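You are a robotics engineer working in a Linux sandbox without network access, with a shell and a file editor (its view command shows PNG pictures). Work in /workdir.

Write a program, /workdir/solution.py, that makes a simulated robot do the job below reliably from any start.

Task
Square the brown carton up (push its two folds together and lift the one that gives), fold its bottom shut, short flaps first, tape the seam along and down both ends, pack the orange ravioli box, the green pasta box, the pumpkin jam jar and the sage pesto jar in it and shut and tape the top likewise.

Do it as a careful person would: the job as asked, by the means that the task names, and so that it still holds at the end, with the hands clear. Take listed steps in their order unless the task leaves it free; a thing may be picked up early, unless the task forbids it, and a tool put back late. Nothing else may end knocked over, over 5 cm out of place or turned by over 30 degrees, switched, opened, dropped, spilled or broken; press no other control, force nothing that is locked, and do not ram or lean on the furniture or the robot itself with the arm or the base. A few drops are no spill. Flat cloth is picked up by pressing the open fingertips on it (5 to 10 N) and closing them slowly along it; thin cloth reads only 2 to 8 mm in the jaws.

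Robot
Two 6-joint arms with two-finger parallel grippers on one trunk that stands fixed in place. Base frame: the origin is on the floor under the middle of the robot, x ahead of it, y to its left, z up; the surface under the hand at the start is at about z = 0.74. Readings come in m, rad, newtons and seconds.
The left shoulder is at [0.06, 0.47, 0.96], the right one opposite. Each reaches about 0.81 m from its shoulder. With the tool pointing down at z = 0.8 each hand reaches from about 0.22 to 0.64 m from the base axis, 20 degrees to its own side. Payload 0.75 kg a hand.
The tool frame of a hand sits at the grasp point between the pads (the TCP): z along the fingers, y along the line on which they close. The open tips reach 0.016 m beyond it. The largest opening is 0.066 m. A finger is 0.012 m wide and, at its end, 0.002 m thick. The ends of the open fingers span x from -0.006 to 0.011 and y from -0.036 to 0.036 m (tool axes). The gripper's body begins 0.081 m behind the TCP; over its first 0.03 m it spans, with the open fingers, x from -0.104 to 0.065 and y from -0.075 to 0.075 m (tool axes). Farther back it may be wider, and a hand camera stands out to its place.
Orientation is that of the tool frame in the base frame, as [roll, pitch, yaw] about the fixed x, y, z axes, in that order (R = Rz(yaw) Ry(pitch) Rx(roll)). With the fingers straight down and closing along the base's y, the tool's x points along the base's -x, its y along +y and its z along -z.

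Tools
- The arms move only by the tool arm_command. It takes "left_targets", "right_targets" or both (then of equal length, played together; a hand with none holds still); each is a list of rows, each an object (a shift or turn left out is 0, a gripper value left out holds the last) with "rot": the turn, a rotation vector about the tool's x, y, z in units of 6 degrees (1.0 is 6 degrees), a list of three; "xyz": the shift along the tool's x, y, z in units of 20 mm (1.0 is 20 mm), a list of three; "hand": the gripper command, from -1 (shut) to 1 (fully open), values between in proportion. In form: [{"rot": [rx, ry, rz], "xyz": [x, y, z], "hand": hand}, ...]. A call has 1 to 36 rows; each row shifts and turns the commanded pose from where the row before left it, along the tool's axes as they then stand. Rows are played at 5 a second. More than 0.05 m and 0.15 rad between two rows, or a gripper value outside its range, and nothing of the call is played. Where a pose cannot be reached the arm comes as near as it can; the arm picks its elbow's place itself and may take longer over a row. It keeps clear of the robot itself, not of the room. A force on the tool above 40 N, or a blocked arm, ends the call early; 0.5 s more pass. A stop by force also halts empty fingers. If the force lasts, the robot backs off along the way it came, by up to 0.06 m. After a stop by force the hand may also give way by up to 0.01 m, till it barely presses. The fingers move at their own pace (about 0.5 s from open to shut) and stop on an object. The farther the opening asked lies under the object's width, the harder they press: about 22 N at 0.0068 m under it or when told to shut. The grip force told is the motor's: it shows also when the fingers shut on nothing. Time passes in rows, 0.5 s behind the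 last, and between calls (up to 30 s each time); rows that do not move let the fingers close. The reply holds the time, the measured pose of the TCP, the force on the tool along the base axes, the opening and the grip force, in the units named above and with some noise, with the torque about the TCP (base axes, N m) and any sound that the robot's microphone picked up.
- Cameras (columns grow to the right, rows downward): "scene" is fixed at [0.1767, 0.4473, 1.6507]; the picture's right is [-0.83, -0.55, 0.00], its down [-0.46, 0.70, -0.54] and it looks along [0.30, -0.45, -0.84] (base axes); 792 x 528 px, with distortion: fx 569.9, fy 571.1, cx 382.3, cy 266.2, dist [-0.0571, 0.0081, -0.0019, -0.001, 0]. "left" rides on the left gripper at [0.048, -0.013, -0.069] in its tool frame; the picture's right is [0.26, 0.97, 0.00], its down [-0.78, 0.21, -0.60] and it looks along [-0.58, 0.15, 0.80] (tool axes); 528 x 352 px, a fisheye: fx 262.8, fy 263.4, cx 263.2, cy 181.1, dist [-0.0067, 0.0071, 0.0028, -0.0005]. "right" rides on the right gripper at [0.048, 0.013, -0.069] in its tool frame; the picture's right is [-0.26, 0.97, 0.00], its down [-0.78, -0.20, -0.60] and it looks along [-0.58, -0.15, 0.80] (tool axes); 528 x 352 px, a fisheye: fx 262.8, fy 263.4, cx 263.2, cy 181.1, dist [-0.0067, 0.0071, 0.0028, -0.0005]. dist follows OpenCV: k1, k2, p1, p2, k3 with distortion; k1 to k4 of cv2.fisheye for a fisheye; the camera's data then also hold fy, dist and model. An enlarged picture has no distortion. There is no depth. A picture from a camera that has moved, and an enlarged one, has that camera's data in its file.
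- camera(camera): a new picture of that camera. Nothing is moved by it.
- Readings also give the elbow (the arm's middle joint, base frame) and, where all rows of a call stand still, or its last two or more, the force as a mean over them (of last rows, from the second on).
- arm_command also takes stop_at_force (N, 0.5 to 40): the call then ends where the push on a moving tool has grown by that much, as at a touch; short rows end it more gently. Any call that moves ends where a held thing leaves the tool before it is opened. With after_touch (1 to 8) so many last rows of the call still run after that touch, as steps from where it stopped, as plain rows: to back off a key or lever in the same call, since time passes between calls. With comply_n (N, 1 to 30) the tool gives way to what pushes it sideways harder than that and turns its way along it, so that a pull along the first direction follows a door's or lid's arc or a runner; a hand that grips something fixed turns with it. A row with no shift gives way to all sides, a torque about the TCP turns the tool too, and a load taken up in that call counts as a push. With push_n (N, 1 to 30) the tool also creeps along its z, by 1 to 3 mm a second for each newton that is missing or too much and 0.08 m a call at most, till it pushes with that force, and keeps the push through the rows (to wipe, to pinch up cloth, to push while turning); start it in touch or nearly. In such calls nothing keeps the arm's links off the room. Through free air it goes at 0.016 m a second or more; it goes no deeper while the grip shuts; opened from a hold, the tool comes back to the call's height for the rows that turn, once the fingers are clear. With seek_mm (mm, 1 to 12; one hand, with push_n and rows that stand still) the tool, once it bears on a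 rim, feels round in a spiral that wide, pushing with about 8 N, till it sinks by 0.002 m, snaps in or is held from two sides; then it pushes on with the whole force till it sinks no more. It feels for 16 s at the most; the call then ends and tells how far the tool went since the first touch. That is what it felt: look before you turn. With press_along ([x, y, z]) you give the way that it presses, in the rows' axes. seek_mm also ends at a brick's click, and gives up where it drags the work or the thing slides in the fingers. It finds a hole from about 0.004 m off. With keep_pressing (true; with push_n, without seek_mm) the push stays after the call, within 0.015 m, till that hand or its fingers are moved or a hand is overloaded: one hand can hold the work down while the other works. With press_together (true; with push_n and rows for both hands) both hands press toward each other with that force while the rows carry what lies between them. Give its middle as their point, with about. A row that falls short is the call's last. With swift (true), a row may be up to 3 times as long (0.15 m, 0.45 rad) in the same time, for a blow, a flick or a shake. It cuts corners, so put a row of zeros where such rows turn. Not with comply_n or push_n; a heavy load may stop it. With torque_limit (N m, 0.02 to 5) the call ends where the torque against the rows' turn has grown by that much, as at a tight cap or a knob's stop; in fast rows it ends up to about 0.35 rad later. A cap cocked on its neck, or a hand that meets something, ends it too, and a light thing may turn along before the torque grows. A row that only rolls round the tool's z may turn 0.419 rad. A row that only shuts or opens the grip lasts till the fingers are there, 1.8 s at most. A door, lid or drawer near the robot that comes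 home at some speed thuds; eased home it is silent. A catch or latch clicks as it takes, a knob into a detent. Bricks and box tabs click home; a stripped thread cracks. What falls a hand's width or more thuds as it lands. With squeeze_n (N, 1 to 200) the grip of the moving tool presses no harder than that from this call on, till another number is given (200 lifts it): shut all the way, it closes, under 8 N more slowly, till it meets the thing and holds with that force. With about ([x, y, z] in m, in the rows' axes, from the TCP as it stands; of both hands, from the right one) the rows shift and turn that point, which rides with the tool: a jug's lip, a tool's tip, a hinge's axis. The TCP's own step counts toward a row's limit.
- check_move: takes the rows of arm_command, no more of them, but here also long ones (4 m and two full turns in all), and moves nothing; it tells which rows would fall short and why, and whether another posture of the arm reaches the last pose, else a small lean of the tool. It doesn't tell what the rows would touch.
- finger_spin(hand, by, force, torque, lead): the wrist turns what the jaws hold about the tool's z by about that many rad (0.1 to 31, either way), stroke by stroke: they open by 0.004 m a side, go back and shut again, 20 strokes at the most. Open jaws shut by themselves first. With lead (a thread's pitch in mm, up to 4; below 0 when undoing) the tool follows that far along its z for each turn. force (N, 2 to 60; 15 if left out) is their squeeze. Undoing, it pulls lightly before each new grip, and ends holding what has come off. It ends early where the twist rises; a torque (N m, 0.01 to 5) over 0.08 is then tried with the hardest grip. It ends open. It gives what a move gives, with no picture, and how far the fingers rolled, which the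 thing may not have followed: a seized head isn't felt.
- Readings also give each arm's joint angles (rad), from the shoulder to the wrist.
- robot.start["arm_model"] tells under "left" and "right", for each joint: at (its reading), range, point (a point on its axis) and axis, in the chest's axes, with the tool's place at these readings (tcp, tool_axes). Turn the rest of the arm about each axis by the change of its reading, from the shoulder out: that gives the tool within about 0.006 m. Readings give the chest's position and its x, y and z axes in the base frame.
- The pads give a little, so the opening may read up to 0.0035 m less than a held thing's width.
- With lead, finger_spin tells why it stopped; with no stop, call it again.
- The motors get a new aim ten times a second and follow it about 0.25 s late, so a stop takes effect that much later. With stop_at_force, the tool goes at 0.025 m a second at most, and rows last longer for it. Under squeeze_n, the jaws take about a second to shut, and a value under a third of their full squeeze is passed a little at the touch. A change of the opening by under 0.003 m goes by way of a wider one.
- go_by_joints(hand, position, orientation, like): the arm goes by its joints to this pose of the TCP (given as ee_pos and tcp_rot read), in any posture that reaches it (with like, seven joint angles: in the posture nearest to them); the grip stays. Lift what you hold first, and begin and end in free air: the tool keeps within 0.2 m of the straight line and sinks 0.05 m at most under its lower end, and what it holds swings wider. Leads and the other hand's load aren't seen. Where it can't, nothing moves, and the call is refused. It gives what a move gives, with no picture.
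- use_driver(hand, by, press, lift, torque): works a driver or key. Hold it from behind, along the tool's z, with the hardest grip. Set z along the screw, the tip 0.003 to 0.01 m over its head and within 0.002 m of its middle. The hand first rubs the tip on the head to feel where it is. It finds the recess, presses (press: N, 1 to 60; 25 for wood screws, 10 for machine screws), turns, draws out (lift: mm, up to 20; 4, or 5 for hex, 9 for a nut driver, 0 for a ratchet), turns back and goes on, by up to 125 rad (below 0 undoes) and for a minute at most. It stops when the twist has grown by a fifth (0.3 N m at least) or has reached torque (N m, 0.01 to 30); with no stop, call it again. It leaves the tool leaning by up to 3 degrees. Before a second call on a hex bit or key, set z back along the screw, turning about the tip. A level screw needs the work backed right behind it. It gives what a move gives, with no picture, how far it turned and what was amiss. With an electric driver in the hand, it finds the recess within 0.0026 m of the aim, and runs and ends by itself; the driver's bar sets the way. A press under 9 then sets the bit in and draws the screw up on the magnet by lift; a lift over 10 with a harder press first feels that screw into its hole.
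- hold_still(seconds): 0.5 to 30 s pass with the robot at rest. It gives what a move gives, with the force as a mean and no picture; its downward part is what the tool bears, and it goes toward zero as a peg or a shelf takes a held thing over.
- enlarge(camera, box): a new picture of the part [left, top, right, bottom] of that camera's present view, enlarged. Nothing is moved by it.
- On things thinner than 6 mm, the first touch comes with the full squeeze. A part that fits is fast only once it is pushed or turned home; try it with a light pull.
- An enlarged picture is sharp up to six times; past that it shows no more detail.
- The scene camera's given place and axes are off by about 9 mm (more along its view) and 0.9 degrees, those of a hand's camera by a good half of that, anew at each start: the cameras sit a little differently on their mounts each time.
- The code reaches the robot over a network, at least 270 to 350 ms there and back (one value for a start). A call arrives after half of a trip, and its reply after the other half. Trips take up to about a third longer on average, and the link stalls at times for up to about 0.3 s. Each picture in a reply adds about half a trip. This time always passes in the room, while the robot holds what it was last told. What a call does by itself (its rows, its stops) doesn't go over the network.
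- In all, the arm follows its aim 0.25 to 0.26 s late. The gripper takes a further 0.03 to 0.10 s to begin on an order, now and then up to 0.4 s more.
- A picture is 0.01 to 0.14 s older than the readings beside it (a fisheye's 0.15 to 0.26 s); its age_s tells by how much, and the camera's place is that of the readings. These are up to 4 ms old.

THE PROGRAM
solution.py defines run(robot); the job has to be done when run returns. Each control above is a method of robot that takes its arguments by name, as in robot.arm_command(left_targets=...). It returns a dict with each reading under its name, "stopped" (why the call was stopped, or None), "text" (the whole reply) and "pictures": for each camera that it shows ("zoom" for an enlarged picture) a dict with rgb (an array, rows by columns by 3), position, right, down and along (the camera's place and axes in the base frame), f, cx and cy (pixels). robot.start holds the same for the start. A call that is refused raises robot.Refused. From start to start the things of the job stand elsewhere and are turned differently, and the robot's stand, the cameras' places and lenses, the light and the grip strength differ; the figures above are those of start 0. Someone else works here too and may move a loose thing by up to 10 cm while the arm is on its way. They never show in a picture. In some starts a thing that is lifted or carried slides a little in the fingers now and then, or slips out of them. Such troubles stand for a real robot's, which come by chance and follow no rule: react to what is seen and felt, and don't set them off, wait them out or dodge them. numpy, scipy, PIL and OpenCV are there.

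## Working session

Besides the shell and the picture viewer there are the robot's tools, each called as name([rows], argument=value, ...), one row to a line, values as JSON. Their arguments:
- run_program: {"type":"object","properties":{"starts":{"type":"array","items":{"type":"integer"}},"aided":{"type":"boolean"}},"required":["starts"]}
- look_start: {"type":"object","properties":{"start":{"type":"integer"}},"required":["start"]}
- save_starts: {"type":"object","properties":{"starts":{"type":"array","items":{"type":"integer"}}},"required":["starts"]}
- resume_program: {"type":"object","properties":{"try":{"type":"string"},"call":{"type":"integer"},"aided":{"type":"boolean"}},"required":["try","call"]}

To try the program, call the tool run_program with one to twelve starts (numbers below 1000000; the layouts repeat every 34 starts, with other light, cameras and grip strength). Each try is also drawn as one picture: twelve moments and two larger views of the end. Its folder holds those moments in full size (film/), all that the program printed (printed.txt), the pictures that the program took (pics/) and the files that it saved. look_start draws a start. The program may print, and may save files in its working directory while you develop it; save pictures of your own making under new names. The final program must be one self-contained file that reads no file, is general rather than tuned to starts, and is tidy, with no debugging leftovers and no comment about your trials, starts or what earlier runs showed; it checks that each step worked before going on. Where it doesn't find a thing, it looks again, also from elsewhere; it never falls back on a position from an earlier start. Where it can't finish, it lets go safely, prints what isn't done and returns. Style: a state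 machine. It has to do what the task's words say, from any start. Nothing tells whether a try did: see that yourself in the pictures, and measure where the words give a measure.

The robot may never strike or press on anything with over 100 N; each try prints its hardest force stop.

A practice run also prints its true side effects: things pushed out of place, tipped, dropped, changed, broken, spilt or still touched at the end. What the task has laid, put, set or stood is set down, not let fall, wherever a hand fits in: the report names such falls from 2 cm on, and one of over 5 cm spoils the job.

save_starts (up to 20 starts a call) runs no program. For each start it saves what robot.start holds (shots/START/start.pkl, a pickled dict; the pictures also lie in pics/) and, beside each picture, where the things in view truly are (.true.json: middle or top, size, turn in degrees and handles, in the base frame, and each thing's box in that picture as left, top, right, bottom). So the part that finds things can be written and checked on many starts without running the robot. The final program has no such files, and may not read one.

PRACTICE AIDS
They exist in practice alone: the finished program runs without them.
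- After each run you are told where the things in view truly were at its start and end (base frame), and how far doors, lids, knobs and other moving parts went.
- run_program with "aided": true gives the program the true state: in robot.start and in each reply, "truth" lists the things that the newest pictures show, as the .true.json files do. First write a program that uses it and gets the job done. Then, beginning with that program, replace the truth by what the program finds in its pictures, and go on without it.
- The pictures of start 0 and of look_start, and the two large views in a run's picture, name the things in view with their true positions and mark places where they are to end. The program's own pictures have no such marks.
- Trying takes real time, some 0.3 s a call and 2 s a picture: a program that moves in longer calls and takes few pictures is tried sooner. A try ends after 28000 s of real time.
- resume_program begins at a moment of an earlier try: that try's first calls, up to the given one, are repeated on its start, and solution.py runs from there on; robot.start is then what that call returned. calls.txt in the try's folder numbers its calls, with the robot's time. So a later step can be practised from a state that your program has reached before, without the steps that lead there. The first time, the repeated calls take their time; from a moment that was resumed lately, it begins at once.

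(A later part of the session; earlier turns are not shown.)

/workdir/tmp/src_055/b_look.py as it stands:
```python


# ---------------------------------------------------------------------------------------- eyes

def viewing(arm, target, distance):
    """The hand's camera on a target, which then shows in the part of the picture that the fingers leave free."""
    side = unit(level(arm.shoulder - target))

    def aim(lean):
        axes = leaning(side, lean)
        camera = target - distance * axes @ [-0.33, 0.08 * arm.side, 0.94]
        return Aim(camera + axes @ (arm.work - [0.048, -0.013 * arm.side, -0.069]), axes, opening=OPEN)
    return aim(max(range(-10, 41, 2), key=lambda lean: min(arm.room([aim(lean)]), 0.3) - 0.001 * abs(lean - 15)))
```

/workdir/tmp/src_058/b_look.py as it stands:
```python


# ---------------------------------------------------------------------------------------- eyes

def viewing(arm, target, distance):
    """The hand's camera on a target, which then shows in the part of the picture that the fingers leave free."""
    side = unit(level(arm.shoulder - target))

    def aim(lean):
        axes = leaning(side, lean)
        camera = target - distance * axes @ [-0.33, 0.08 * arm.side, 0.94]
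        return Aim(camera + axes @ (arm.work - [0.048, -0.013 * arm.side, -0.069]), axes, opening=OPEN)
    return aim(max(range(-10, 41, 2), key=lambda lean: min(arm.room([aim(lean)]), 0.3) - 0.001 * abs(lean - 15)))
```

```bash
cd /workdir; sed -n 1,360p src/d_job.py
```

```text
# ----------------------------------------------------------------------------------------- the job

PINCH = HEIGHT / 2 + FLAP - 0.022           # from the carton's middle to where a flap is pinched
PIVOT = 0.026                               # from the middle of an end wall toward the top, where it balances
WALL = HALF + ROLLER                        # from the carton's middle to the roller on an end wall
BERTHS = {"orange ravioli box": (0.003, 0.066, -4, 22), "green pasta box": (0.003, -0.066, -4, 22),
          "pumpkin jam jar": (0.034, 0, 6, 0), "sage pesto jar": (-0.028, 0, -14, 0)}     # across, along, lean, tilt


class Job:
    """The state machine. Each state is a method that returns the name of the next one."""

    def __init__(self, robot):
        self.rig = Rig(robot)
        self.left, self.right = self.rig.arms
        self.eyes = Eyes(self.rig)
        self.state = "survey"
        self.box = None
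        self.tries = {}
        self.packed = []
        self.twist = 0.0                    # by how much the right jaws turn a flap that they grip
        self.spring = {1: 4.0, -1: 4.0}     # by how much the corners spring back, either way

    def step(self):
        self.state = getattr(self, self.state)()

    def park(self):
        self.rig.rise(CLEAR)
        self.rig.enter([resting(arm) for arm in self.rig.arms])

    def find_carton(self):
        self.box = self.eyes.carton(self.box)
        return self.box

    def retry(self, what, limit):
        self.tries[what] = self.tries.get(what, 0) + 1
        if self.tries[what] > limit:
            raise Trouble(f"no success with: {what}")

    # Squaring the carton up

    def survey(self):
        self.box = Carton(Place([0.4, -0.2, 0], 0), LYING, 2)
        self.find_carton()
        self.board, self.gun = self.eyes.board_and_gun()
        self.edge = self.eyes.table_edge(self.box)
        self.spot = choose_spot(self.board, self.edge)
        return "draw_near"

    def draw_near(self):
        """Slide the flat carton to where both hands reach its folds with ease."""
        rig, flat = self.rig, self.box
        goal = choose_flat_place(rig, flat, self.board, self.edge)
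        self.note("goal", goal.middle - flat.middle, goal.yaw - flat.yaw)
        if not flat.near(goal, 0.005, 1):
            above = on_flat(flat, 0.02)
            rig.enter(raised(above, 0.92), above, on_flat(goal, 0))
            rig.reach(above, pace=0.025)
            rig.bear(on_flat(flat, 0), 9)
            ups = [arm.point[2] - aim.point[2] for arm, aim in zip(rig.arms, on_flat(flat, 0))]
            rig.insist(lambda s: [aim.moved(Z * up, -6 * Z) for aim, up in zip(on_flat(flat.toward(goal, s), 0), ups)],
                       2, 0.01, learn=0)
            rig.go(on_flat(goal, 0.03), learn=1.0)
            self.box = goal
            self.find_carton()
        return "square_up"

    def square_up(self):
        """The left hand is the stop; the right one pushes its fold toward it, and both bend the corners far over."""
        rig, box = self.rig, self.box
        self.retry("squaring up", 10)
        fold = at_height(box.point(0, (LENGTH + WIDTH * cos(box.corner)) / 2), TABLE)
        left, right = on_folds(fold, box.v, box.corner, 0, 0)
        beside = Aim(fold + 0.013 * box.v + 0.014 * Z, left.axes, opening=0.04), right.moved(-0.014 * box.v)
        beside = raised(beside, TABLE + 0.014)
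        rig.enter(raised(beside, 0.92), beside)
        rig.reach(lifted(beside, 0.025), pace=0.025)
        self.eyes.glance()
        rig.reach(beside)
        if box.corner < 12:
            fold, angle = self.crack(beside)
        else:
            rig.bear((beside[0].moved(-0.012 * Z), None), 8.5)
            fold, angle = self.left.point, box.corner
        if angle is None or not self.crease(fold, angle):
            rig.go([arm.aim.moved(0.03 * arm.side * box.v + 0.01 * Z) for arm in rig.arms], pace=SLOW)
        self.find_carton()
        return "stand_up" if self.box.corner > 67 else "square_up" if self.box.corner > 12 else "draw_near"

    def crack(self, beside):
        """Push the flat carton's folds together and lift the right one; the left fold, and the angle it gave by."""
        rig, v = self.rig, self.box.v
        if not rig.bear(lifted(beside, -0.012), 8.5):
            return None, None
        left, right = (Aim(arm.point, aim.axes) for arm, aim in zip(rig.arms, beside))
        floor = right.point[2]
        rig.go((left.moved(NONE, -5 * Z), right.moved(0.006 * Z)), pace=SLOW)
        rig.reach((None, right.moved(0.0038 * Z)), within=0.002)
        right = right.moved(v * ((left.point - right.point) @ v - 0.378) + 0.0038 * Z)
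        for _ in range(3):
            rig.go((None, right.moved(-0.008 * v)), pace=SLOW, learn=0.7)
            rig.go((None, right.moved(NONE, 5 * v)), pace=SLOW, learn=0.7)
            self.note("planted", self.right.point[2] - floor, (self.left.point - self.right.point) @ v)
            if abs(self.right.point[2] - floor - 0.004) < 0.002:
                break
        rig.go((left.moved(NONE, -6 * v - 9 * Z), right.moved(NONE, 14 * v)), pace=SLOW)
        push = np.clip(14 + 0.9 * (21 + self.right.force @ v), 10, 26)
        rig.go((None, right.moved(NONE, push * v)), pace=SLOW)
        self.note("span", push, self.left.point - left.point, self.right.point - right.point, self.left.force, self.right.force)
        span = (self.left.point - self.right.point) @ v
        right = right.moved(v * ((self.right.point - right.point) @ v))

        def lifting(height, more=0):
            point = right.point + Z * height + v * (span - np.sqrt(span ** 2 - height ** 2))
            return None, Aim(point, right.axes, (push + more) * unit(left.point - point))
        if self.left.point[2] < left.point[2] + 0.002 and rig.go(*map(lifting, (0.03, 0.06, 0.095)), pace=0.004):
            given = span - norm(self.left.point - self.right.point)
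            self.note("given", given, self.right.point[2] - floor, self.left.force, self.right.force)
            if 0.004 < given < 0.022:
                rig.go(lifting(0.1, 8), pace=0.004)
                given = span - norm(self.left.point - self.right.point)
                self.note("given", given)
            if given > 0.011 and self.left.point[2] < left.point[2] + 0.006:
                return at_height(self.left.point, left.point[2] + 0.001), corner_at(LENGTH + WIDTH - given)
            rig.go((left, lifting(0.05, -8)[1]), pace=SLOW)
        rig.go(*[(left, lifting(0.005, more)[1]) for more in (-10, -push - 10)], pace=SLOW)
        return None, None

    def crease(self, fold, angle):
        """Bend the corners far past square and keep them there, so that they spring back to about square."""
        rig, v = self.rig, self.box.v

        def opening(s):
            now = mix(angle, 138, s)
            return on_folds(fold, v, now, 62 * ramp(now, 58, 138), mix(5, 3, ramp(now, 70, 100)))

        def easing(s):
            left, right = on_folds(fold, v, mix(138, 96, s), mix(62, 12, s), 2 * (1 - s))
            return left, right.moved(Z * 0.014 * ramp(s, 0.3, 1), right.force)
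        if not (rig.go(opening(0), pace=SLOW) and rig.follow(lambda s: opening(0.55 * s), 0.012)
                and rig.insist(lambda s: opening(0.55 + 0.45 * s), 2, 0.012, learn=0.5)):
            return False
        self.note("deep", norm(self.left.point - self.right.point))
        rig.wait(100)
        rig.insist(easing, 3, 0.01, learn=0.5)
        self.note("eased", self.left.force, self.right.force)
        rig.go((self.left.aim.moved(0.018 * v - 0.004 * Z), None), pace=0.004)
        rig.go((self.left.aim.moved(0.02 * v + 0.03 * Z), self.right.aim.moved(-0.03 * v + 0.01 * Z)), pace=SLOW)
        rig.go((self.left.aim.moved(0.02 * v + 0.04 * Z), self.right.aim.moved(-0.02 * v + 0.04 * Z)), learn=1.0)
        self.box = Carton(Place(fold - v * (HALF + 0.02), self.box.yaw), LYING, 78)
        return True

    def stand_up(self):
        """Lift the carton by its upper bottom flap, and stand it on its top flaps."""
        rig = self.rig
        box, goal = self.box, Place(at_height(self.spot.middle - 0.015 * Y + 0.01 * X, ON_FLAPS), 15)
        top = WIDTH * sin(box.corner) + CARD
        grasp = Place(at_height(box.point(-PINCH, -WIDTH / 2 * cos(box.corner)), TABLE + top), box.yaw)
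        end = Place(goal.point(WIDTH / 2, 0, PINCH), goal.yaw)

        def swung(s, slant):
            tilt = mix(15, 95, s)
            height = max(top + 0.018, 0.231 * sin(min(tilt - 6, 58)) + top * cos(min(tilt - 6, 58)) + 0.006 * s)
            place = Place(at_height(mix(grasp.middle, end.middle, s), TABLE + height), mix(box.yaw, end.yaw, ramp(s, 0.5, 1)))
            return by_flap(place, tilt, slant)
        slant = max(range(0, 31, 6), key=lambda slant: self.right.room([swung(s, slant)[1] for s in np.linspace(0, 1, 9)]))
        before = by_flap(Place(grasp.point(-0.045, 0, 0.012), box.yaw), 15, slant, OPEN)
        rig.enter(lifted(before, 0.1), before, *samples(lambda s: swung(s, slant)))
        rig.reach(before, pace=0.025)
        rig.reach(by_flap(Place(grasp.point(up=0.004), box.yaw), 15, slant, OPEN))
        self.note("astride", slant)
        rig.go(by_flap(Place(grasp.point(0.003, 0, 0.018), box.yaw), 15, slant, 0.0), pace=0.003)
        rig.grip(self.right, 0.0, 3)
        rig.follow(lambda s: swung(0.5 * s, slant), learn=0.7)
        rig.follow(lambda s: swung(0.5 + 0.5 * s, slant), learn=0.7)
        self.note("swung", self.right.opening)
        rig.go(lifted(by_flap(end, 93, slant), 0.012), pace=0.01, learn=0.7)
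        rig.go(lifted(by_flap(end, 90, slant), -0.003), pace=SLOW)
        self.note("down")
        rig.grip(self.right, 0.04)
        self.box = Carton(goal, ON_FLAPS, box.corner)
        return "line_up"

    def line_up(self):
        """Bring the carton to the work spot, with its corners square."""
        box = self.find_carton()
        for tries in range(9):
            if not (box.near(self.spot, 0.028 + 0.002 * tries, 7) and gun_stretch(box) < 0.574 + 0.0015 * tries
                    and gap_between(outline(box, WIDTH / 2 + CARD, HALF), outline(self.board, 0.1, 0.15)) > 0.008):
                (self.shift if box.stance == ON_FLAPS else self.slide)(box.at(self.spot))
            elif abs(box.corner - 91) > 3 + tries / 3 and box.stance == ON_FLAPS:
                self.true_up(1 if box.corner < 90 else -1)
            else:
                return "fold_short_flap"
            box = self.box
        raise Trouble("the carton does not line up")

    def by_long_flap(self, wall, along=0.0):
        """The right jaws on an upright long flap, turned back by what they were seen to twist the carton."""
        return by_flap(Place(wall.point(0, along, PINCH), wall.yaw - self.twist), 90, 0)[1]

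    def shift(self, goal):
        """Lift the open carton by its near flap, and set it down at a goal."""
        rig = self.rig
        grasp, end = ((None, self.by_long_flap(box.long_wall(-1))) for box in (self.box, goal))
        rig.enter((None, grasp[1].moved(0.07 * Z).opened(OPEN)), end)
        rig.reach(lifted(grasp, 0.04), grasp)
        rig.grip(self.right, 0.0, 3)
        rig.go(lifted(grasp, 0.018), lifted(end, 0.018), pace=0.01, learn=1.0)
        rig.go(lifted(end, -0.003), pace=SLOW)
        rig.grip(self.right, 0.04)
        self.box = goal
        self.twist = np.clip(self.twist + self.find_carton().yaw - goal.yaw, -9, 9)

    def true_up(self, side):
        """Hold one long flap and push the other long wall along, a little past square, for the corners spring back."""
        rig, box = self.rig, self.box
        held = box.long_wall(side)
        grasp = self.by_long_flap(held, -0.04).opened(OPEN)
        beside = on_corner(held, side, box.corner, 0.03)[0]
        rig.enter((beside.moved(0.14 * Z + 0.02 * held.v), grasp.moved(0.07 * Z)), (beside, grasp))
        rig.reach((beside, grasp.moved(0.04 * Z)), (beside, grasp), pace=0.025)
        rig.grip(self.right, 0.0, 3)
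        rig.insist(lambda s: on_corner(held, side, mix(box.corner - 10 * side, 91 + self.spring[side] * side, s)), 2, SLOW)
        self.note("pushed")
        rig.go(on_corner(held, side, 90 - 10 * side, 0.02), pace=SLOW)
        rig.grip(self.right, 0.04)
        self.box = Carton(Place(held.point(-side * WIDTH / 2), held.yaw), ON_FLAPS, 91, box.flaps)
        self.spring[side] = np.clip(self.spring[side] + side * (91 - self.find_carton().corner), -3, 15)

    # Shutting one end

    def fold_short_flap(self):
        """One hand folds a short flap far over, the right one first; the other keeps the light carton from sliding."""
        rig, box = self.rig, self.box
        standing = [k for k in (1, 0) if box.flaps[2 + k] < 64]
        if not standing:
            return "fold_far_flap"
        self.retry("short flaps", 8)

        def hands(angle, off, gap):
            pair = on_ends(box, gap)
            pair[standing[0]] = on_short_flaps(box, angle, off)[standing[0]]
            return pair

        def folding(s):
            angle = 138 * ramp(s, 0.1, 1)
            return hands(angle, mix(0.028, 0.004, ramp(s, 0, 0.2)), 0)
        wide = hands(0, 0.028, 0.028)
        rig.enter(raised(wide), wide, *samples(folding, 36))
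        rig.reach(wide, pace=0.025)
        rig.go(folding(0), pace=SLOW, learn=0.7)
        if not rig.insist(folding, 5, 0.009):
            raise Trouble("a short flap jams")
        self.note("bent")
        rig.wait(8)
        rig.follow(lambda s: hands(mix(138, 92, s), 0.004 + 0.02 * s * s, 0.02 * ramp(s, 0.5, 1)), 0.012, learn=1.0)
        box.flaps[2 + standing[0]] = 80
        self.find_carton()
        return "fold_short_flap"

    def fold(self, pair, angle, force):
        """Shut a long flap that stands at an angle, with a hand at pair(angle, distance from the flap), and bear on it."""
        def path(s):
            now = mix(angle - 15, 80, s)
            return pair(now, mix(0.018, 0.004, ramp(now, angle, max(35, angle + 10))))
        rig = self.rig
        rig.go(path(0), pace=0.009)
        for part in range(5):
            moved = rig.follow(lambda s: path((part + s) / 5), 0.009, learn=0.6)
            self.note("fold", *[arm.force for arm in rig.arms])
            if not moved or max(norm(arm.point - arm.aim.point) for arm in rig.arms) > 0.019:
                raise Trouble("a long flap jams")
        rig.bear(pair(90, 0.01), force, 0.03)

    def fold_far_flap(self):
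        """The short flaps spring up and would jam the far one, so the right hand holds them down meanwhile."""
        rig, box = self.rig, self.box
        self.retry("long flaps", 6)
        far, tuck = box.flaps[1], box.flaps[:2].max() < 28
        edge = FLAP * cos(box.flaps[2:].min()) - CARD
        start = outside(on_far_flap, box, far)[0], between_short_flaps(box, edge + 0.02, 0.035) if tuck else None
        rig.enter(raised(start), start, (on_far_flap(box, 90, 0)[0], start[1]))
        rig.reach(start, pace=0.025)
        if tuck:
            rig.go((None, between_short_flaps(box, edge - 0.013, 0.035)), pace=SLOW, learn=1.0)
            rig.grip(self.right, OPEN)
            self.note("clamped", self.right.opening, self.right.force, self.right.point - box.point(up=HEIGHT / 2))
            for up in np.linspace(edge - 0.013, -0.023, 5)[1:]:
                rig.go((None, between_short_flaps(box, up, OPEN)), pace=0.004, learn=0.6)
                self.note("held", self.right.opening, self.right.force, self.right.point - box.point(up=HEIGHT / 2))
                if self.right.force[2] > 25:
                    break
        self.fold(lambda angle, off: on_far_flap(box, angle, off), far, 15)
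        self.note("far", self.left.point - on_far_flap(box, 90, 0.004)[0].point)
        if tuck:
            rig.grip(self.right, 0.03)
        box.flaps[1:] = 90
        self.box = self.eyes.carton(box, [self.right])
        if self.box.flaps[1] < 78:
            raise Trouble("the far flap is not shut")
        return "fold_near_flap"

    def fold_near_flap(self):
        """The left hand still bears on the far flap, which keeps the short ones down and the carton in place."""
        rig, box = self.rig, self.box
        start = outside(on_near_flap, box, box.flaps[0])
        rig.enter(raised(start), start, on_near_flap(box, 90, 0))
        rig.reach(start, pace=0.025)
        self.fold(lambda angle, off: on_near_flap(box, angle, off), box.flaps[0], 13)
        self.note("near", self.right.point - on_near_flap(box, 90, 0.004)[1].point)
        return "hold_flaps"

    def hold_flaps(self):
        """The left hand takes over both long flaps, so that the right one is free for the tape gun."""
        rig, box = self.rig, self.box
        rig.grip(self.right, 0.02)
        rig.follow(lambda s: on_far_flap(box, mix(90, 35, s), 0.004 + 0.02 * s * s), 0.012, learn=1.0)
        above = astride_seam(box, 25, 0.015)
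        rig.reach(lifted(on_far_flap(box, 35, 0.024), 0.04), lifted(above, 0.02), above)
        self.note("above")
        rig.insist(lambda s: astride_seam(box, mix(25, 83, s), mix(0.015, 0.007, ramp(s, 0, 0.3))), 3, SLOW)
        rig.bear(astride_seam(box, 90, 0.011), 20, 0.03)
        rig.go((None, self.right.aim.moved(0.04 * Z)), pace=0.01, learn=1.0)
        box.flaps[:] = 90
        self.box = self.eyes.carton(box, [self.right])
        if self.box.flaps[:2].min() < 78:
            raise Trouble("the long flaps are not shut")
        return "fetch_gun"

    def fetch_gun(self):
        rig, right = self.rig, self.right
        gun = self.eyes.gun(self.gun)
        grip = on_gun(right, gun)
        rig.swing((None, right.solve(grip.moved(0.16 * Z), ROLLED_OVER)), (None, grip.opening))
        rig.reach((None, grip.moved(0.07 * Z)), pace=0.025)
        self.eyes.snap("right")
        rig.reach((None, grip))
        rig.grip(right, 0.0, 6, squeeze_n=12)
        rig.go((None, grip.moved(0.11 * Z + 0.025 * gun.u).opened(None)), pace=0.012)
        rig.go((None, grip.moved(0.26 * Z + 0.025 * gun.u).opened(0.0)), learn=1.0)
        rig.grip(right, 0.0, 3, squeeze_n=200)
        self.eyes.snap("right")
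        self.note("gun up", right.opening)
        return "tape_start"

    def at_seam(self, along, up, rake):
        """The right hand's aim for a station of the roller."""
        return with_gun(self.box, along, up, rake).moved(self.lead + self.box.u * 0.011 * ramp(along, 0.04, WALL))

    def sight(self, along, up, rake):
        """Show the roller to the left hand's camera, and lead the right hand by what the roller is off."""
        self.rig.reach((None, self.at_seam(along, up, rake)))
        miss = self.right.point - self.eyes.roller(self.box, self.right.point - self.lead)
        self.lead = miss - self.box.v * (self.box.v @ miss)
        self.note("lead", self.lead @ self.box.axes)

    def dab(self, aim, normal, first, limit):
```

```bash
cd /workdir; sed -n 361,700p src/d_job.py
```

```text
        """Press the roller on till tape is heard to come off the roll; how far off the face that was, or None."""
        rig, heard, opening = self.rig, self.rig.sounds.count("rip"), self.right.opening
        for off in np.arange(first, limit, -0.003):
            moved = rig.go((None, aim.moved(normal * off, -normal)), pace=SLOW, learn=0.5)
            if rig.sounds.count("rip") > heard:
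                return off
            if not moved or self.right.opening > opening + 0.002 or self.right.force @ normal > 27 - 16 * normal[2]:
                break
        self.note("miss", off, self.right.opening - opening)
        return None

    def dabs(self, stations, normal, stand_off, search=(0,)):
        """Dab the tape on one face at each station, the first time also beside it if need be; how often it stuck."""
        rig, first, limit, count = self.rig, stand_off - 0.004, -0.033, 0
        for station in stations:
            for aside in search[:1 if count else None]:
                aim = self.at_seam(*station).moved(aside * self.box.u)
                rig.reach((None, aim.moved(normal * stand_off)), within=0.004)
                off = self.dab(aim, normal, first, limit)
                self.note(str([round(x * 1000) if abs(x) < 1 else round(x) for x in station]) + f" {int(off is not None)}{'SNAP' * rig.sounds.count('snap')}", off or 0, aside)
                if off is not None:
                    count, first, limit, stand_off = count + 1, off + 0.009, off - 0.021, off + 0.022
                rig.go((None, aim.moved(normal * stand_off)), pace=0.01, learn=1.0)
                if off is not None:
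                    self.lead = self.lead + aside * self.box.u
                    break
        return count

    def tape_start(self):
        rig, box = self.rig, self.box
        self.lead = NONE
        self.right.work_at(HELD_ROLLER)
        rig.enter(*[(None, self.at_seam(*station)) for station in (
            (-WALL - 0.04, 0.08, 0), (-WALL, -0.05, -55), (0, 0, 18), (WALL, 0, 68))])
        rig.travel((None, self.at_seam(-WALL - 0.02, 0.05, -55)))
        self.sight(-WALL - 0.02, 0.035, -55)
        rig.travel((None, self.at_seam(-WALL - 0.03, 0.02, -55)))
        rig.sounds = ""
        if not self.dabs([(-WALL, up, -55) for up in (-0.042, -0.025, -0.009)], -box.v, 0.028, (0, 0.015, -0.015)):
            raise Trouble("no tape sticks to the first end wall")
        rig.travel((None, self.at_seam(-WALL - 0.014, -0.008, -10)), (None, self.at_seam(-WALL - 0.012, 0.035, 0)))
        self.sight(-0.1, 0.036, 18)
        self.dabs([(along, ROLLER, 18) for along in (-0.094, -0.068)], Z, 0.018)
        self.sight(-0.042, 0.03, 18)
        if not self.dabs([(along, ROLLER, 18) for along in (-0.042, -0.016)], Z, 0.014):
            raise Trouble("no tape sticks to the flaps")
        self.sight(-0.016, 0.03, 18)
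        return "hold_beside"

    def hold_beside(self):
        rig, box = self.rig, self.box
        rig.go((self.left.aim.moved(0.05 * Z), None), pace=0.012, learn=1.0)
        rig.reach(beside_seam(box, 0.05), beside_seam(box, 0.015))
        rig.bear(beside_seam(box, 0.004), 18)
        return "tape_end"

    def tape_end(self):
        rig = self.rig
        self.dabs([(along, ROLLER, 18) for along in (0.012, 0.04, 0.068, 0.092, 0.112)], Z, 0.014)
        rig.travel((None, self.at_seam(WALL + 0.03, 0.04, 30)), (None, self.at_seam(WALL + 0.04, 0.012, 68)), learn=1.0)
        self.dabs([(WALL, up, 68) for up in (-0.004, -0.021, -0.038)], self.box.v, 0.036, (0, 0.015, -0.015))
        return "cut"

    def cut(self):
        self.rig.travel(*[(None, self.at_seam(*station)) for station in (
            (WALL + 0.04, -0.04, 60), (WALL + 0.045, 0.03, 35), (WALL + 0.045, 0.11, 20))])
        self.note("cut")
        return "return_gun"

    def return_gun(self):
        """The gun hangs nose down in the jaws, and swings level as the nose comes to bear on the table."""
        rig, right, grip = self.rig, self.right, on_gun(self.right, self.gun)
        rig.go((self.left.aim.moved(0.05 * Z), None), pace=0.012, learn=1.0)
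        rig.rise(CLEAR, [self.left])
        rig.enter((resting(self.left), None))
        rig.rise(CLEAR - 0.03, [right])
        right.work_at(TIP)
        rig.swing((None, right.solve(grip.moved(0.33 * Z), ROLLED_OVER)))
        self.note("over")
        rig.reach((None, grip.moved(0.17 * Z + 0.05 * self.gun.u).opened(None)))
        rig.go((None, grip.moved(0.1 * Z + 0.025 * self.gun.u).opened(None)), pace=0.01)
        self.note("nose")
        rig.go((None, grip.moved(0.04 * Z + 0.004 * self.gun.u).opened(None)), (None, grip.opened(None)), pace=0.01)
        self.note("laid")
        rig.grip(right, 0.05)
        rig.go((None, grip.moved(0.08 * Z)), learn=1.0)
        self.eyes.gun(self.gun)
        self.find_carton()
        return "turn_over" if self.box.stance == ON_FLAPS else None

    def slide(self, goal):
        """Take the carton between both hands, and bring it to a goal."""
        rig, box = self.rig, self.box
        wide = on_ends(box, 0.03)
        rig.enter(raised(wide), wide, *samples(lambda s: on_ends(box.toward(goal, s))))
        rig.reach(wide, on_ends(box, 0.018), pace=0.025)
        rig.go(on_ends(box), on_ends(box, -0.003, 10), pace=SLOW)
        gap = (self.left.point - self.right.point) @ box.v / 2 - HALF - 0.004
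        self.note("clamped", gap)

        def carried(s):
            return lifted(on_ends(box.toward(goal, ramp(s, 0.1, 0.9)), gap, 10), 0.01 * min(ramp(s, 0, 0.1), ramp(s, 1, 0.9)))
        if not rig.insist(carried, 3, 0.01, learn=0.6):
            raise Trouble("sliding stopped")
        self.note("slid")
        rig.go(on_ends(goal, gap), on_ends(goal, gap + 0.025), pace=SLOW, learn=1.0)
        self.box = goal

    def turn_over(self):
        """Take the carton between two fingertips, and roll both hands half a turn."""
        rig = self.rig
        goal = choose_packing_place(self.gun, self.board, self.edge)
        self.slide(self.box.at(goal))
        box = self.find_carton()
        first, last = Place(box.point(up=-PIVOT), box.yaw), Place(goal.point(up=PIVOT - 0.002), goal.yaw)

        def rolled(s, gap, force=SQUEEZE):
            place, high = first.toward(last, ramp(s, 0.15, 0.85)), min(ramp(s, 0, 0.15), 1 - ramp(s, 0.85, 1))
            return on_pivots(Place(at_height(place.middle, mix(place.middle[2], 0.91, high)), place.yaw),
                             180 * ramp(s, 0.1, 0.87), gap, force)
        wide = rolled(0, 0.03, 0)
        self.park()
        rig.enter(raised(rolled(0, 0.07, 0), 0.9), wide, *samples(lambda s: rolled(s, 0), 24))
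        rig.reach(wide, rolled(0, 0.018, 0), pace=0.025)
        rig.go(rolled(0, 0, 0), rolled(0, -0.003), pace=SLOW)
        gap = (self.left.point - self.right.point) @ box.v / 2 - HALF - 0.001
        self.note("clamped", gap, self.left.force, self.right.force)
        for part in range(4):
            if not rig.follow(lambda s: rolled((part + s) / 4, gap), 0.012, learn=0.6):
                raise Trouble("turning stopped")
            self.note("rolled", norm(self.left.point - self.right.point))
        rig.go(rolled(1, gap, 0), rolled(1, gap + 0.025, 0), pace=SLOW, learn=1.0)
        self.box = Carton(goal, UPRIGHT)
        self.park()
        return "spread_flap"

    def spread_flap(self):
        """The hand is wider than the carton, so the far flap is bent out of its way; the left holds the near one."""
        rig = self.rig
        box = self.find_carton()
        if box.flaps[1] < -42:
            return "next_good"
        self.retry("spreading", 3)
        first = -box.flaps[1] - 5
        start = in_long_flaps(box, -box.flaps[0], -CARD / 2)[0].opened(OPEN), in_long_flaps(box, first, 0.018)[1]
        rig.enter(raised(start), start, (start[0], in_long_flaps(box, 100, 0)[1]))
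        rig.reach(lifted(start, 0.04), start, pace=0.025)
        rig.grip(self.left, 0.0, 4)
        rig.insist(lambda s: (None, in_long_flaps(box, mix(first, 105, ramp(s, 0.1, 1)), mix(0.018, 0.002, ramp(s, 0, 0.2)))[1]),
                   4, 0.009)
        self.note("spread")
        rig.wait(6)
        rig.follow(lambda s: (None, in_long_flaps(box, mix(105, 50, s), 0.002 + 0.02 * s * s)[1]), 0.012, learn=1.0)
        rig.grip(self.left, 0.04)
        box.flaps[1] = -58
        return "spread_flap"

    # Packing

    def next_good(self):
        waiting = [name for name in BERTHS if name not in self.packed]
        if not waiting:
            return "line_up"
        self.find_carton()
        self.goods = self.eyes.goods(waiting, self.board)
        self.good = self.goods[waiting[0]]
        self.retry(waiting[0], 7)
        return "pack" if packing_grasp(self.right, self.good, self.box)[0] < 0.03 else "bring_near"

    def pick(self, arm, choose):
        """Grip the good that is due, looking at it on the way down; the grasp, or None if it was missed."""
        rig, grasp = self.rig, choose(self.good)
        rig.enter(rig.only(arm, raised([grasp.moved(-0.1 * grasp.axes[:, 2])], 0.99)[0]), rig.only(arm, grasp))
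        for back in (0.1, 0.045):
            rig.reach(rig.only(arm, grasp.moved(-back * grasp.axes[:, 2])), pace=0.025)
            self.good = self.eyes.good(self.good, arm)
            grasp = choose(self.good)
        rig.reach(rig.only(arm, grasp.moved(-0.03 * grasp.axes[:, 2])), within=0.002)
        rig.go(rig.only(arm, grasp), pace=SLOW)
        rig.grip(arm, 0.0, 5)
        self.note("gripped", arm.opening)
        if abs(arm.opening - self.good.size[1]) > 0.007:
            rig.grip(arm, OPEN)
            return None
        return grasp.opened(None)

    def bring_near(self):
        """The left hand sets the good down where the right one gets at it."""
        rig, left = self.rig, self.left
        grasp = self.pick(left, lambda good: fetching_grasp(left, good, self.box)[1])
        if grasp:
            others = [good for name, good in self.goods.items() if name != self.good.name]
            goal, release = choose_relay(rig, self.good, grasp, others, self.box, self.board, self.edge)
            self.note("relay", goal.middle, goal.yaw)
            if rig.go((grasp.moved(0.075 * Z), None), (release.moved(0.08 * Z), None), learn=1.0):
                rig.reach((release.moved(0.02 * Z), None))
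                rig.go((release.moved(-0.002 * Z), None), pace=0.004)
            rig.grip(left, OPEN)
            rig.go((left.aim.moved(-0.05 * left.aim.axes[:, 2]), None), learn=1.0)
        return "next_good"

    def pack(self):
        rig, right = self.rig, self.right
        grasp = self.pick(right, lambda good: packing_grasp(right, good, self.box)[1])
        if not grasp:
            return "next_good"
        berth = in_carton(self.box, self.good, *BERTHS[self.good.name])
        entry = berth.moved(-self.box.v * self.box.local(berth.point - 0.09 * berth.axes[:, 2])[1])
        above = raised([entry], 0.99)[0]
        if rig.go((None, raised([grasp], 0.99)[0]), learn=1.0) and rig.swing((None, right.solve(above, right.planned))):
            rig.reach((None, above.moved(-0.03 * Z)))
            self.eyes.snap("right")
            rig.go((None, entry.moved(0.015 * Z)), (None, berth.moved(0.008 * Z)), (None, berth), pace=0.01)
            self.note("in")
            self.packed.append(self.good.name)
        rig.grip(right, OPEN)
        rig.go((None, berth.moved(-0.04 * berth.axes[:, 2])), (None, entry.moved(0.07 * Z)), pace=0.01, learn=1.0)
        self.note("out")
        return "next_good"


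def outline(place, half_u, half_v):
    return np.array([place.point(a * half_u, b * half_v) for a, b in ((1, 1), (-1, 1), (-1, -1), (1, -1))])


def gap_between(one, other):
    """Width of the widest strip along a side that parts two rectangles; below zero where they overlap."""
    normals = [unit(level(corners[0] - corners[k])) for corners in (one, other) for k in (1, 3)]
    return max(max((one @ n).min() - (other @ n).max(), (other @ n).min() - (one @ n).max()) for n in normals)


def gun_stretch(box):
    """How far the right arm has to stretch to tape both end walls."""
    arm = Arm("right")
    arm.work = HELD_ROLLER
    return max(arm.stretch(with_gun(box, *station)) for station in ((-WALL - 0.02, 0.02, -55), (WALL + 0.03, 0, 68)))


def choose_spot(board, edge):
    """Where to shut and tape the carton: off the board, on the table, and with both its ends in the gun's reach."""
    def cost(spot):
        gap = gap_between(outline(spot, WIDTH / 2 + CARD, HALF), outline(board, 0.1, 0.15))
        x, y = spot.middle[:2]
        return norm([x - 0.355, y + 0.15 + 0.4 * (x - 0.35)]) + 10 * max(0, 0.02 - gap) + 5 * max(0, edge + 0.085 - x)
    return min((Place([x, y, TABLE], 43.5 - 75 * (x - 0.35) + 100 * (y + 0.15))
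                for x in np.arange(0.335, 0.42, 0.01) for y in np.arange(-0.22, -0.12, 0.005)), key=cost)


def choose_flat_place(rig, flat, board, edge):
    """The nearest place for the flat carton at which both hands get at its folds, and it can rise past the robot."""
    def cost(place):
        corners = outline(place, 0.126, 0.185)
        gap = gap_between(corners, outline(board, 0.1, 0.15))
        room = gap_between(outline(Place(place.point(0, 0.185), place.yaw), 0.02, 0.02), outline(board, 0.1, 0.15))
        left = rig.left.stretch(Aim(at_height(place.point(0, 0.2), TABLE), leaning(place.v, 19)))
        right = rig.right.stretch(Aim(at_height(place.point(0, -0.2), TABLE), leaning(-place.v, 15)))
        return (norm(place.middle - flat.middle) + 0.002 * abs(place.yaw - flat.yaw) + 5 * max(0, left - 0.545)
                + 2 * max(0, 0.3 - right) + 0.015 * max(0, place.yaw - 18) + 6 * max(0, 0.02 - gap, 0.015 - room)
                + 3 * max(0, edge + 0.07 - place.middle[0]) + 6 * max(0, 0.19 - corners[:, 0].min()))
    others = [Place(flat.middle + [x, y, 0], flat.yaw + yaw) for x in np.arange(-0.09, 0.061, 0.015)
              for y in np.arange(-0.03, 0.121, 0.015) for yaw in range(-24, 31, 6)]
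    best = min(others, key=cost)
    return flat.at(best) if cost(best) < cost(flat) - 0.04 else flat


def choose_packing_place(gun, board, edge):
    """Where to fill the carton: square to both hands, and far enough right to leave room beside it."""
    def cost(place):
        carton = outline(place, WIDTH / 2 + CARD, HALF)
        return (norm(level(place.middle - [0.385, -0.215, 0])) + 5 * max(0, edge + 0.075 - place.middle[0])
                + 10 * max(0, 0.035 - gap_between(carton, outline(gun, 0.154, 0.063)))
                + 10 * max(0, 0.03 - gap_between(carton, outline(board, 0.1, 0.15))))
    return min((Place([x, y, UPRIGHT], 8) for x in np.arange(0.365, 0.43, 0.01) for y in np.arange(-0.235, -0.12, 0.01)),
               key=cost)


def crowding(aim, box):
    """How far a hand comes into the room that the open carton needs."""
    points = box.local(hand_corners(aim))
    across = WIDTH / 2 + 0.02 + FLAP * (points[:, 2] > 0) * (points[:, 0] > 0)
    inside = np.minimum(across - np.abs(points[:, 0]), HALF + 0.02 - np.abs(points[:, 1]))
    return max(0, inside.max())


def grip_sides(arm, good):
    """The level directions to which the hand's camera may point when it grips a good."""
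    if good.round:
        return [turn(Z, yaw) @ unit(level(arm.shoulder - good.middle)) for yaw in (0, 30, -30)]
    return [good.u, -good.u]


def packing_grasp(arm, good, box):
    """What speaks against the right hand's taking a good as it stands, and the best grasp."""
    def cost(aim):
        roll = abs(arm.postures(aim)[0][5])
        return 10 * max(0, arm.stretch(aim) - 0.59) + 2 * crowding(aim, box) + 0.003 * roll + max(0, roll - 2.6)
    best = min((on_good(good, side, 0) for side in grip_sides(arm, good)), key=cost)
    return cost(best), best


def fetching_grasp(arm, good, box):
    """What speaks against a hand's fetching a good, and its grasp: as upright as its reach and the carton allow."""
    def cost(option):
        side, lean, sideways = option
        aim = on_good(good, *option)
        return (max(0, arm.stretch(aim) - 0.575) + 2 * crowding(aim, box) + 0.00005 * lean + 0.0003 * abs(sideways)
                + 0.00004 * sideways ** 2 - 0.002 * side @ unit(arm.shoulder - good.middle))
    best = min(((side, lean, sideways) for side in grip_sides(arm, good) for lean in range(0, 41, 5)
                for sideways in range(-28, 29, 4)), key=cost)
    return cost(best), on_good(good, *best)


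def choose_relay(rig, good, grasp, others, box, board, edge):
    """A free place for a good that both hands reach, and the left hand's aim for setting it down there."""
    def option(x, y, spin):
        on_board = np.all(np.abs(board.local([x, y, 0])[:2]) < [0.1, 0.15])
        goal = Good(good.name, [x, y, TABLE + BOARD * on_board + good.size[2] / 2], good.yaw + spin)
        return goal, Aim(goal.middle + turn(Z, spin) @ (grasp.point - good.middle), turn(Z, spin) @ grasp.axes)

    def cost(candidate):
        goal, release = candidate
        corners = outline(goal, *good.size[:2] / 2)
        clear_of_rim = max(gap_between(corners, outline(board, 0.1, 0.15)),
                           ([0.1, 0.15] - np.abs(board.local(corners)[:, :2])).min())
        nearest = min([gap_between(corners, outline(other, *other.size[:2] / 2)) for other in others] + [1])
        return (3 * max(0, rig.right.stretch(on_good(goal, -Y, 0)) - 0.565) + packing_grasp(rig.right, goal, box)[0]
                + 4 * max(0, rig.left.stretch(release) - 0.575) + 4 * crowding(release, box)
                + 0.8 * max(0, 0.012 - clear_of_rim) + 6 * max(0, 0.035 - nearest)
                + 6 * max(0, edge + 0.04 - goal.middle[0]) + 0.05 * abs(goal.middle[0] - 0.36)
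                + 0.02 * max(0, abs(rig.left.postures(release)[0][5]) - 1.2))
    return min((option(x, y, spin) for x in np.arange(0.28, 0.43, 0.02) for y in np.arange(-0.03, 0.11, 0.02)
                for spin in range(-90, 91, 30)), key=cost)
```

```bash
cd /workdir; cat src/b_look.py src/c_moves.py
```

```text
# -------------------------------------------------------------------------------------- shapes

STATIONS = (np.arange(10) + 0.5) / 10       # where a line is sampled
GUN_ROLLER, GUN_ROLL = np.array([0.1415, -0.0505, 0]), np.array([0.036, 0.009, 0])      # in the gun's axes
ROLLER, ROLL, TAPE = 0.012, 0.054, 0.048    # the radii of these two, and the tape's width


class Shape:
    """Four-cornered faces, which hide what is behind them, and the lines along which edges show."""

    def __init__(self, faces, lines=None):
        self.faces = np.array(faces, float)
        self.lines = sides(self.faces) if lines is None else np.array(lines, float)

    def __add__(self, other):
        return Shape(np.vstack([self.faces, other.faces]), np.vstack([self.lines, other.lines]))

    def placed(self, axes, origin):
        return Shape(self.faces @ axes.T + origin, self.lines @ axes.T + origin)


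def sides(polygons):
    return np.stack([polygons, np.roll(polygons, -1, axis=1)], axis=2).reshape(-1, 2, 3)


def points_on(lines, stations=STATIONS):
    return mix(lines[:, :1], lines[:, 1:], stations[:, None]).reshape(-1, 3)


def face(middle, one, other):
    return [middle - one - other, middle + one - other, middle + one + other, middle - one + other]


def block(middle, size):
    x, y, z = np.diag(size) / 2
    return Shape([face(middle + out, one, other) for out, one, other in ((z, x, y), (x, y, z), (-x, y, z), (y, x, z), (-y, x, z))])


def drum(middle, radius, height, eye=None):
    """An upright cylinder. Its lines are its upper rim or, for an eye, all of its outline."""
    spokes = np.array([[cos(angle), sin(angle), 0] for angle in range(0, 360, 20)]) * radius
    rise, faces = Z * height / 2, []
    for spoke, after in zip(spokes, np.roll(spokes, -1, axis=0)):
        faces.append(face(middle + (spoke + after) / 2, (after - spoke) / 2, rise))
    faces += [face(middle + rise, (spoke + after) / 2, (after - spoke) / 2) for spoke, after in zip(spokes[:9], spokes[1:])]
    lines = sides(np.array([middle + rise + spokes] + [middle - rise + spokes] * (eye is not None)))
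    if eye is not None:
        grazing = np.degrees(np.arccos(radius / norm(level(eye - middle))))
        feet = [middle + turn(Z, angle) @ unit(level(eye - middle)) * radius for angle in (grazing, -grazing)]
        lines = np.vstack([lines, [[foot - rise, foot + rise] for foot in feet]])
    return Shape(faces, lines)


def on_table(shape):
    """A rigid shape as a function of its x, y and yaw."""
    return lambda values: shape.placed(turn(Z, values[2]), [*values[:2], TABLE])


def good_shape(good, eye=None):
    if good.round:
        return lambda values: drum(at_height(values, good.middle[2]), good.size[0] / 2, good.size[2], eye)
    return on_table(block(Z * (good.middle[2] - TABLE), good.size))


def good_solid(good):
    return good_shape(good)(good.values)


def carton_shape(stance):
    """The carton's walls and flaps as a function of its x, y, yaw, corner and four flap angles."""
    def shape(values):
        x, y, yaw, corner, *flaps = values
        across, along, faces = np.array([sin(corner), -cos(corner), 0]) * WIDTH / 2, Y * LENGTH / 2, []
        for middle, half, angle, lower in zip((-across, across, along, -along), (along, along, across, across), flaps,
                                              (0, 0, CARD, CARD)):
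            inward = unit(np.array([half[1], -half[0], 0]) * (half[0] * middle[1] - half[1] * middle[0]))
            middle, rise = middle - inward * CARD / 2, Z * (HEIGHT / 2 - lower)
            faces.append(face(middle, half + 0.0012 * unit(half), rise))
            for end, bent in ((1, angle), (-1, 90 * (stance == UPRIGHT))):
                flap = (FLAP + 0.001) / 2 * (end * Z * cos(bent) + inward * sin(bent))
                faces.append(face(middle + end * rise + flap, half - 0.0023 * unit(half), flap))
        if stance == LYING:
            return Shape(faces).placed(turn(Z, yaw) @ turn(Y, -90), [x, y, TABLE + CARD + WIDTH / 2 * sin(corner)])
        return Shape(faces).placed(turn(Z, yaw), [x, y, stance])
    return shape


def stiff_carton_shape(box):
    """A carton as a function of its x, y and yaw alone."""
    return lambda values: carton_shape(box.stance)([*values, *box.values[3:]])


def finger_shape(opening):
    """The fingers, in the tool's axes."""
    faces = []
    for side in (1, -1):
        end, root = (np.array([[0.002 + x * half, side * (opening / 2 + y), z] for x, y in ((1, 0), (1, thick), (-1, thick), (-1, 0))])
                     for half, thick, z in ((0.005, 0.003, 0.016), (0.027, 0.032, -0.064)))
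        faces += [[end[k], end[k - 1], root[k - 1], root[k]] for k in range(4)]
    return Shape(faces)


def tape_shape(eye):
    """The tape on the gun, from its roll to its roller, about the roller in the gun's axes."""
    roll, way = GUN_ROLL - GUN_ROLLER, unit(GUN_ROLLER - GUN_ROLL)
    out = turn(Z, np.degrees(np.arccos((ROLL - ROLLER) / norm(roll)))) @ way
    first, last = roll + ROLL * out, ROLLER * out
    web = Shape([face((first + last) / 2, (last - first) / 2, Z * TAPE / 2)])
    return drum(NONE, ROLLER, TAPE, eye) + drum(roll, ROLL, TAPE, eye) + Shape(web.faces, web.lines[::2])


BOARD_SHAPE = on_table(Shape([face(BOARD * Z, 0.1 * X, 0.15 * Y)]))
GUN_SHAPE = on_table(block(np.array([-0.089, -0.0167, 0.029]), [0.128, 0.02, 0.04]) + drum(GUN_ROLL + 0.052 * Z, 0.038, 0.002))


# ------------------------------------------------------------------------------- hands on the carton

SQUEEZE = 13
GRIP_DEPTH = 0.019                          # from the top of a good down to the fingertips
HALF = LENGTH / 2 + CARD                    # from the carton's middle to the outside of an end wall
GUN_GRIP = np.array([-0.05, -0.0167, 0])    # on the handle, in the gun's axes
HELD_GUN = turn(Z, 180) @ turn(Y, 47) @ np.diag([-1.0, 1, -1])      # the hanging gun's axes, in the tool's axes
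HELD_ROLLER = np.array([0.137, 0.038, 0.14])
ROLLED_OVER = np.array([0, 0, 1.3, 0, 1.4, 2.8])


def lifted(pair, height):
    return [aim and aim.moved(Z * height) for aim in pair]


def raised(pair, z=CLEAR):
    return [aim and aim.moved(Z * max(0, z - aim.point[2])) for aim in pair]


def samples(path, count=12):
    return [path(s) for s in np.linspace(0, 1, count + 1)]


def resting(arm):
    return Aim([0.27, 0.42 * arm.side, 1.05], leaning(-X, 0), opening=OPEN)


def corner_at(diagonal):
    """The angle to which the carton's corners have opened when its two folds are a diagonal apart."""
    return np.degrees(np.arccos((diagonal ** 2 - LENGTH ** 2 - WIDTH ** 2) / (2 * LENGTH * WIDTH)))


def on_flat(flat, up, force=0.0):
    """A fingertip of each hand on the flat carton."""
    return [Aim(at_height(flat.point(0, along), TABLE + 0.011 + up), leaning(np.sign(along) * flat.v, lean), -Z * force, 0.0)
            for along, lean in ((0.155, 25), (-0.09, 5))]


def on_folds(fold, v, angle, tilt, force):
    """Both hands in the grooves of the folds of a carton opened to an angle, its left fold lifted by a tilt."""
    slope = angle - tilt
    crease = fold - v * LENGTH
    left = crease + LENGTH * (v * cos(tilt) + Z * sin(tilt)) - Z * 0.008 * ramp(tilt, 0, 10)
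    right = at_height(crease - v * (WIDTH * cos(slope) + 0.011), TABLE + WIDTH * sin(slope) - mix(0.005, 0.012, ramp(angle, 45, 65)))
    push = unit(left - right) * force
    return (Aim(left, leaning(v, np.clip(max(slope - 33, tilt - 10), 22, 52)), -0.6 * push, 0.04),
            Aim(right, leaning(-v, max(15, tilt - 30)), push, 0.04))


def on_corner(held, side, corner, gap=0.0):
    """The shut left fingertips on the left wall, across from the middle of the long wall that is held (1: the far one)."""
    point = held.point(-side * 0.12 * sin(corner), side * 0.12 * cos(corner) + HALF + gap, 0.025)
    return Aim(point, leaning(held.v, 36), opening=0.0), None


def on_ends(box, gap=0.0, force=0.0):
    """The open fingertips of both hands against the end walls."""
    normal = turn(Z, box.corner - 90) @ box.v
    return [Aim(box.point(0, side * LENGTH / 2, 0.02) + side * normal * (CARD + 0.004 + gap), leaning(side * normal, 31),
                -side * box.v * force, OPEN) for side in (1, -1)]


def on_pivots(place, roll, gap=0.0, force=0.0):
    """The shut fingertips edge on against the end walls, rolled about the level line through a place."""
    pair = []
    for side, first, last in ((1, 22, 31), (-1, 26, 36)):
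        slope = mix(first, last, roll / 180) * cos(roll) - side * 8 * sin(roll)
        axes = turn(place.v, -roll) @ leaning(side * place.v, 90 - slope) @ turn(Z, -90)
        pair.append(Aim(place.point(0, side * (HALF + 0.001 + gap)), axes, -side * place.v * force, 0.0))
    return pair


def by_flap(place, tilt, slant, opening=None):
    """The right jaws across the edge of a long flap, which is level at a tilt of 0 and upright at 90."""
    axes = place.axes @ turn(Y, tilt) @ tool_axes([cos(slant), sin(slant), 0], -Y)
    return None, Aim(place.middle, axes, opening=opening)


def on_flap(hinge, inward, angle, radius, off):
    """A point off the outer face of a flap that is folded inward from upright by an angle."""
    return hinge + radius * (Z * cos(angle) + inward * sin(angle)) + off * (Z * sin(angle) - inward * cos(angle))


def on_short_flaps(box, angle, off):
    """The shut fingers on both short flaps, turned so that they pass between the long ones."""
    pair, radius = [], np.interp(angle, [55, 90, 138], [0.044, 0.035, 0.046])
    for side in (1, -1):
        axes = leaning(side * box.v, mix(32, 17, ramp(angle, 80, 145))) @ turn(Z, -90 * side)
        hinge = box.point(0, side * LENGTH / 2, HEIGHT / 2 - CARD)
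        pair.append(Aim(on_flap(hinge, -side * box.v, angle, radius, off), axes, opening=0.0))
    return pair


def on_far_flap(box, angle, off):
    """The nearer fingertip of the open left hand on the far flap."""
    hinge = box.point(WIDTH / 2 + 0.034, 0.06 + 0.015 * ramp(angle, 60, 90), HEIGHT / 2)
    point = on_flap(hinge, -box.u, angle, mix(0.054, 0.046, ramp(angle, 30, 90)), off)
    return Aim(point, leaning(box.v, 36 + 6 * ramp(angle, 60, 90)), opening=OPEN), None


def on_near_flap(box, angle, off):
    """Both right fingertips on the near flap."""
    point = on_flap(box.point(-WIDTH / 2, 0.03, HEIGHT / 2), box.u, angle, mix(0.06, 0.05, ramp(angle, 30, 90)), off)
    return None, Aim(point, leaning(-box.u, mix(22, 38, ramp(angle, 0, 60))), opening=OPEN)


def outside(hand, box, angle):
    """A hand well outside its long flap, which stands at an angle."""
    return [aim and aim.moved(side * 0.04 * ramp(-angle, 5, 55) * box.u)
            for aim, side in zip(hand(box, angle - 15, 0.018), (1, -1))]


def between_short_flaps(box, up, opening):
    """The right fingers in the gap between the short flaps' ends, clear of both long flaps."""
    return Aim(box.point(-0.034, 0, HEIGHT / 2 + up), leaning(-box.u, 0), opening=opening)


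def in_long_flaps(box, angle, off):
    """The shut fingers inside the long flaps, bent outward by an angle: the left at the near one."""
    near, far = (on_flap(box.point(side * WIDTH / 2, along, HEIGHT / 2), side * box.u, angle, 0.054, off)
                 for side, along in ((-1, 0.035), (1, 0.005)))
    return Aim(near, leaning(box.v, 46), opening=0.0), Aim(far, leaning(-box.v, 25), opening=0.0)


def astride_seam(box, angle, off):
    """The left fingertips across the left end of the seam, the farther one on the far flap."""
    opening = mix(OPEN, 0.052, ramp(angle, 50, 90))
    point = on_flap(box.point(WIDTH / 2 - opening / 2, 0.08, HEIGHT / 2), -box.u, angle, 0.048, off)
    return Aim(point, leaning(box.v, 42), opening=opening), None


def beside_seam(box, off):
    """The shut left fingers on the far flap, leant out of the tape gun's way."""
    point = box.point(0.052, 0.02, HEIGHT / 2 + CARD + off)
    return Aim(point, leaning(turn(Z, 50) @ box.u, 50), opening=0.0), None


def with_gun(box, along, up, rake):
    """The tape gun's roller over the seam, up from the carton's top; the handle is raked forward by an angle.

    The gun can swivel in the jaws to one side, so it is leant to the other, where its handle lies on the camera.
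    """
    nose = -Z * cos(rake) - box.v * sin(rake)
    lean = np.interp(along, [-HALF, -0.1, 0.1, HALF], [0, 2, 6, 10])
    axes = np.column_stack([nose, np.cross(-box.u, nose), -box.u]) @ turn(Y, lean) @ HELD_GUN.T
    return Aim(box.point(0, along, HEIGHT / 2 + CARD + up), axes)


def on_gun(arm, gun):
    """The jaws from above across the tape gun's handle, rolled over so that the camera is on the side of its nose."""
    aim = Aim(gun.point(*GUN_GRIP) - Z * (TIP[2] + 0.001), leaning(gun.u, 0), opening=0.05)
    beyond = max(0, arm.solve(aim, ROLLED_OVER)[5] - 3.0)
    return Aim(aim.point, turn(Z, np.degrees(beyond)) @ aim.axes, opening=0.05)


def hand_corners(aim):
    """The outermost points of the fingers, the gripper's rail, its motor and its camera."""
    corners = [[x, y, -0.091] for x in (-0.022, 0.022) for y in (-0.075, 0.075)]
    corners += [[x, y, -0.1] for x in (-0.112, 0.065) for y in (-0.021, 0.021)]
    corners += [[0, side * y, z] for side in (-1, 1) for y, z in ((0.036, 0), (0.05, -0.05))]
    return aim.point + np.array(corners) @ aim.axes.T


def on_good(good, side, lean, sideways=0.0):
    """The open jaws across a good, the wrist leant toward a side that is square to the closing line."""
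    axes = leaning(side, lean) @ turn(X, sideways)
    point = at_height(good.middle, good.middle[2] + good.size[2] / 2 - GRIP_DEPTH - 0.004 * sin(lean) - 0.02 * sin(abs(sideways)))
    return Aim(point + level(axes[:, 2]) * 0.008, axes, opening=OPEN)


def in_carton(box, good, across, along, lean, tilt):
    """The right hand with a good just over the carton's floor, the wrist tilted away from the nearer end wall."""
    axes = turn(box.u, np.copysign(tilt, along)) @ leaning(-box.u, lean)
    height = good.size @ [abs(sin(lean)) / 2, sin(tilt) / 2, cos(tilt)] - GRIP_DEPTH * cos(tilt)
    return Aim(at_height(box.point(across, along), TABLE + 2 * CARD + height + 0.001), axes)
```

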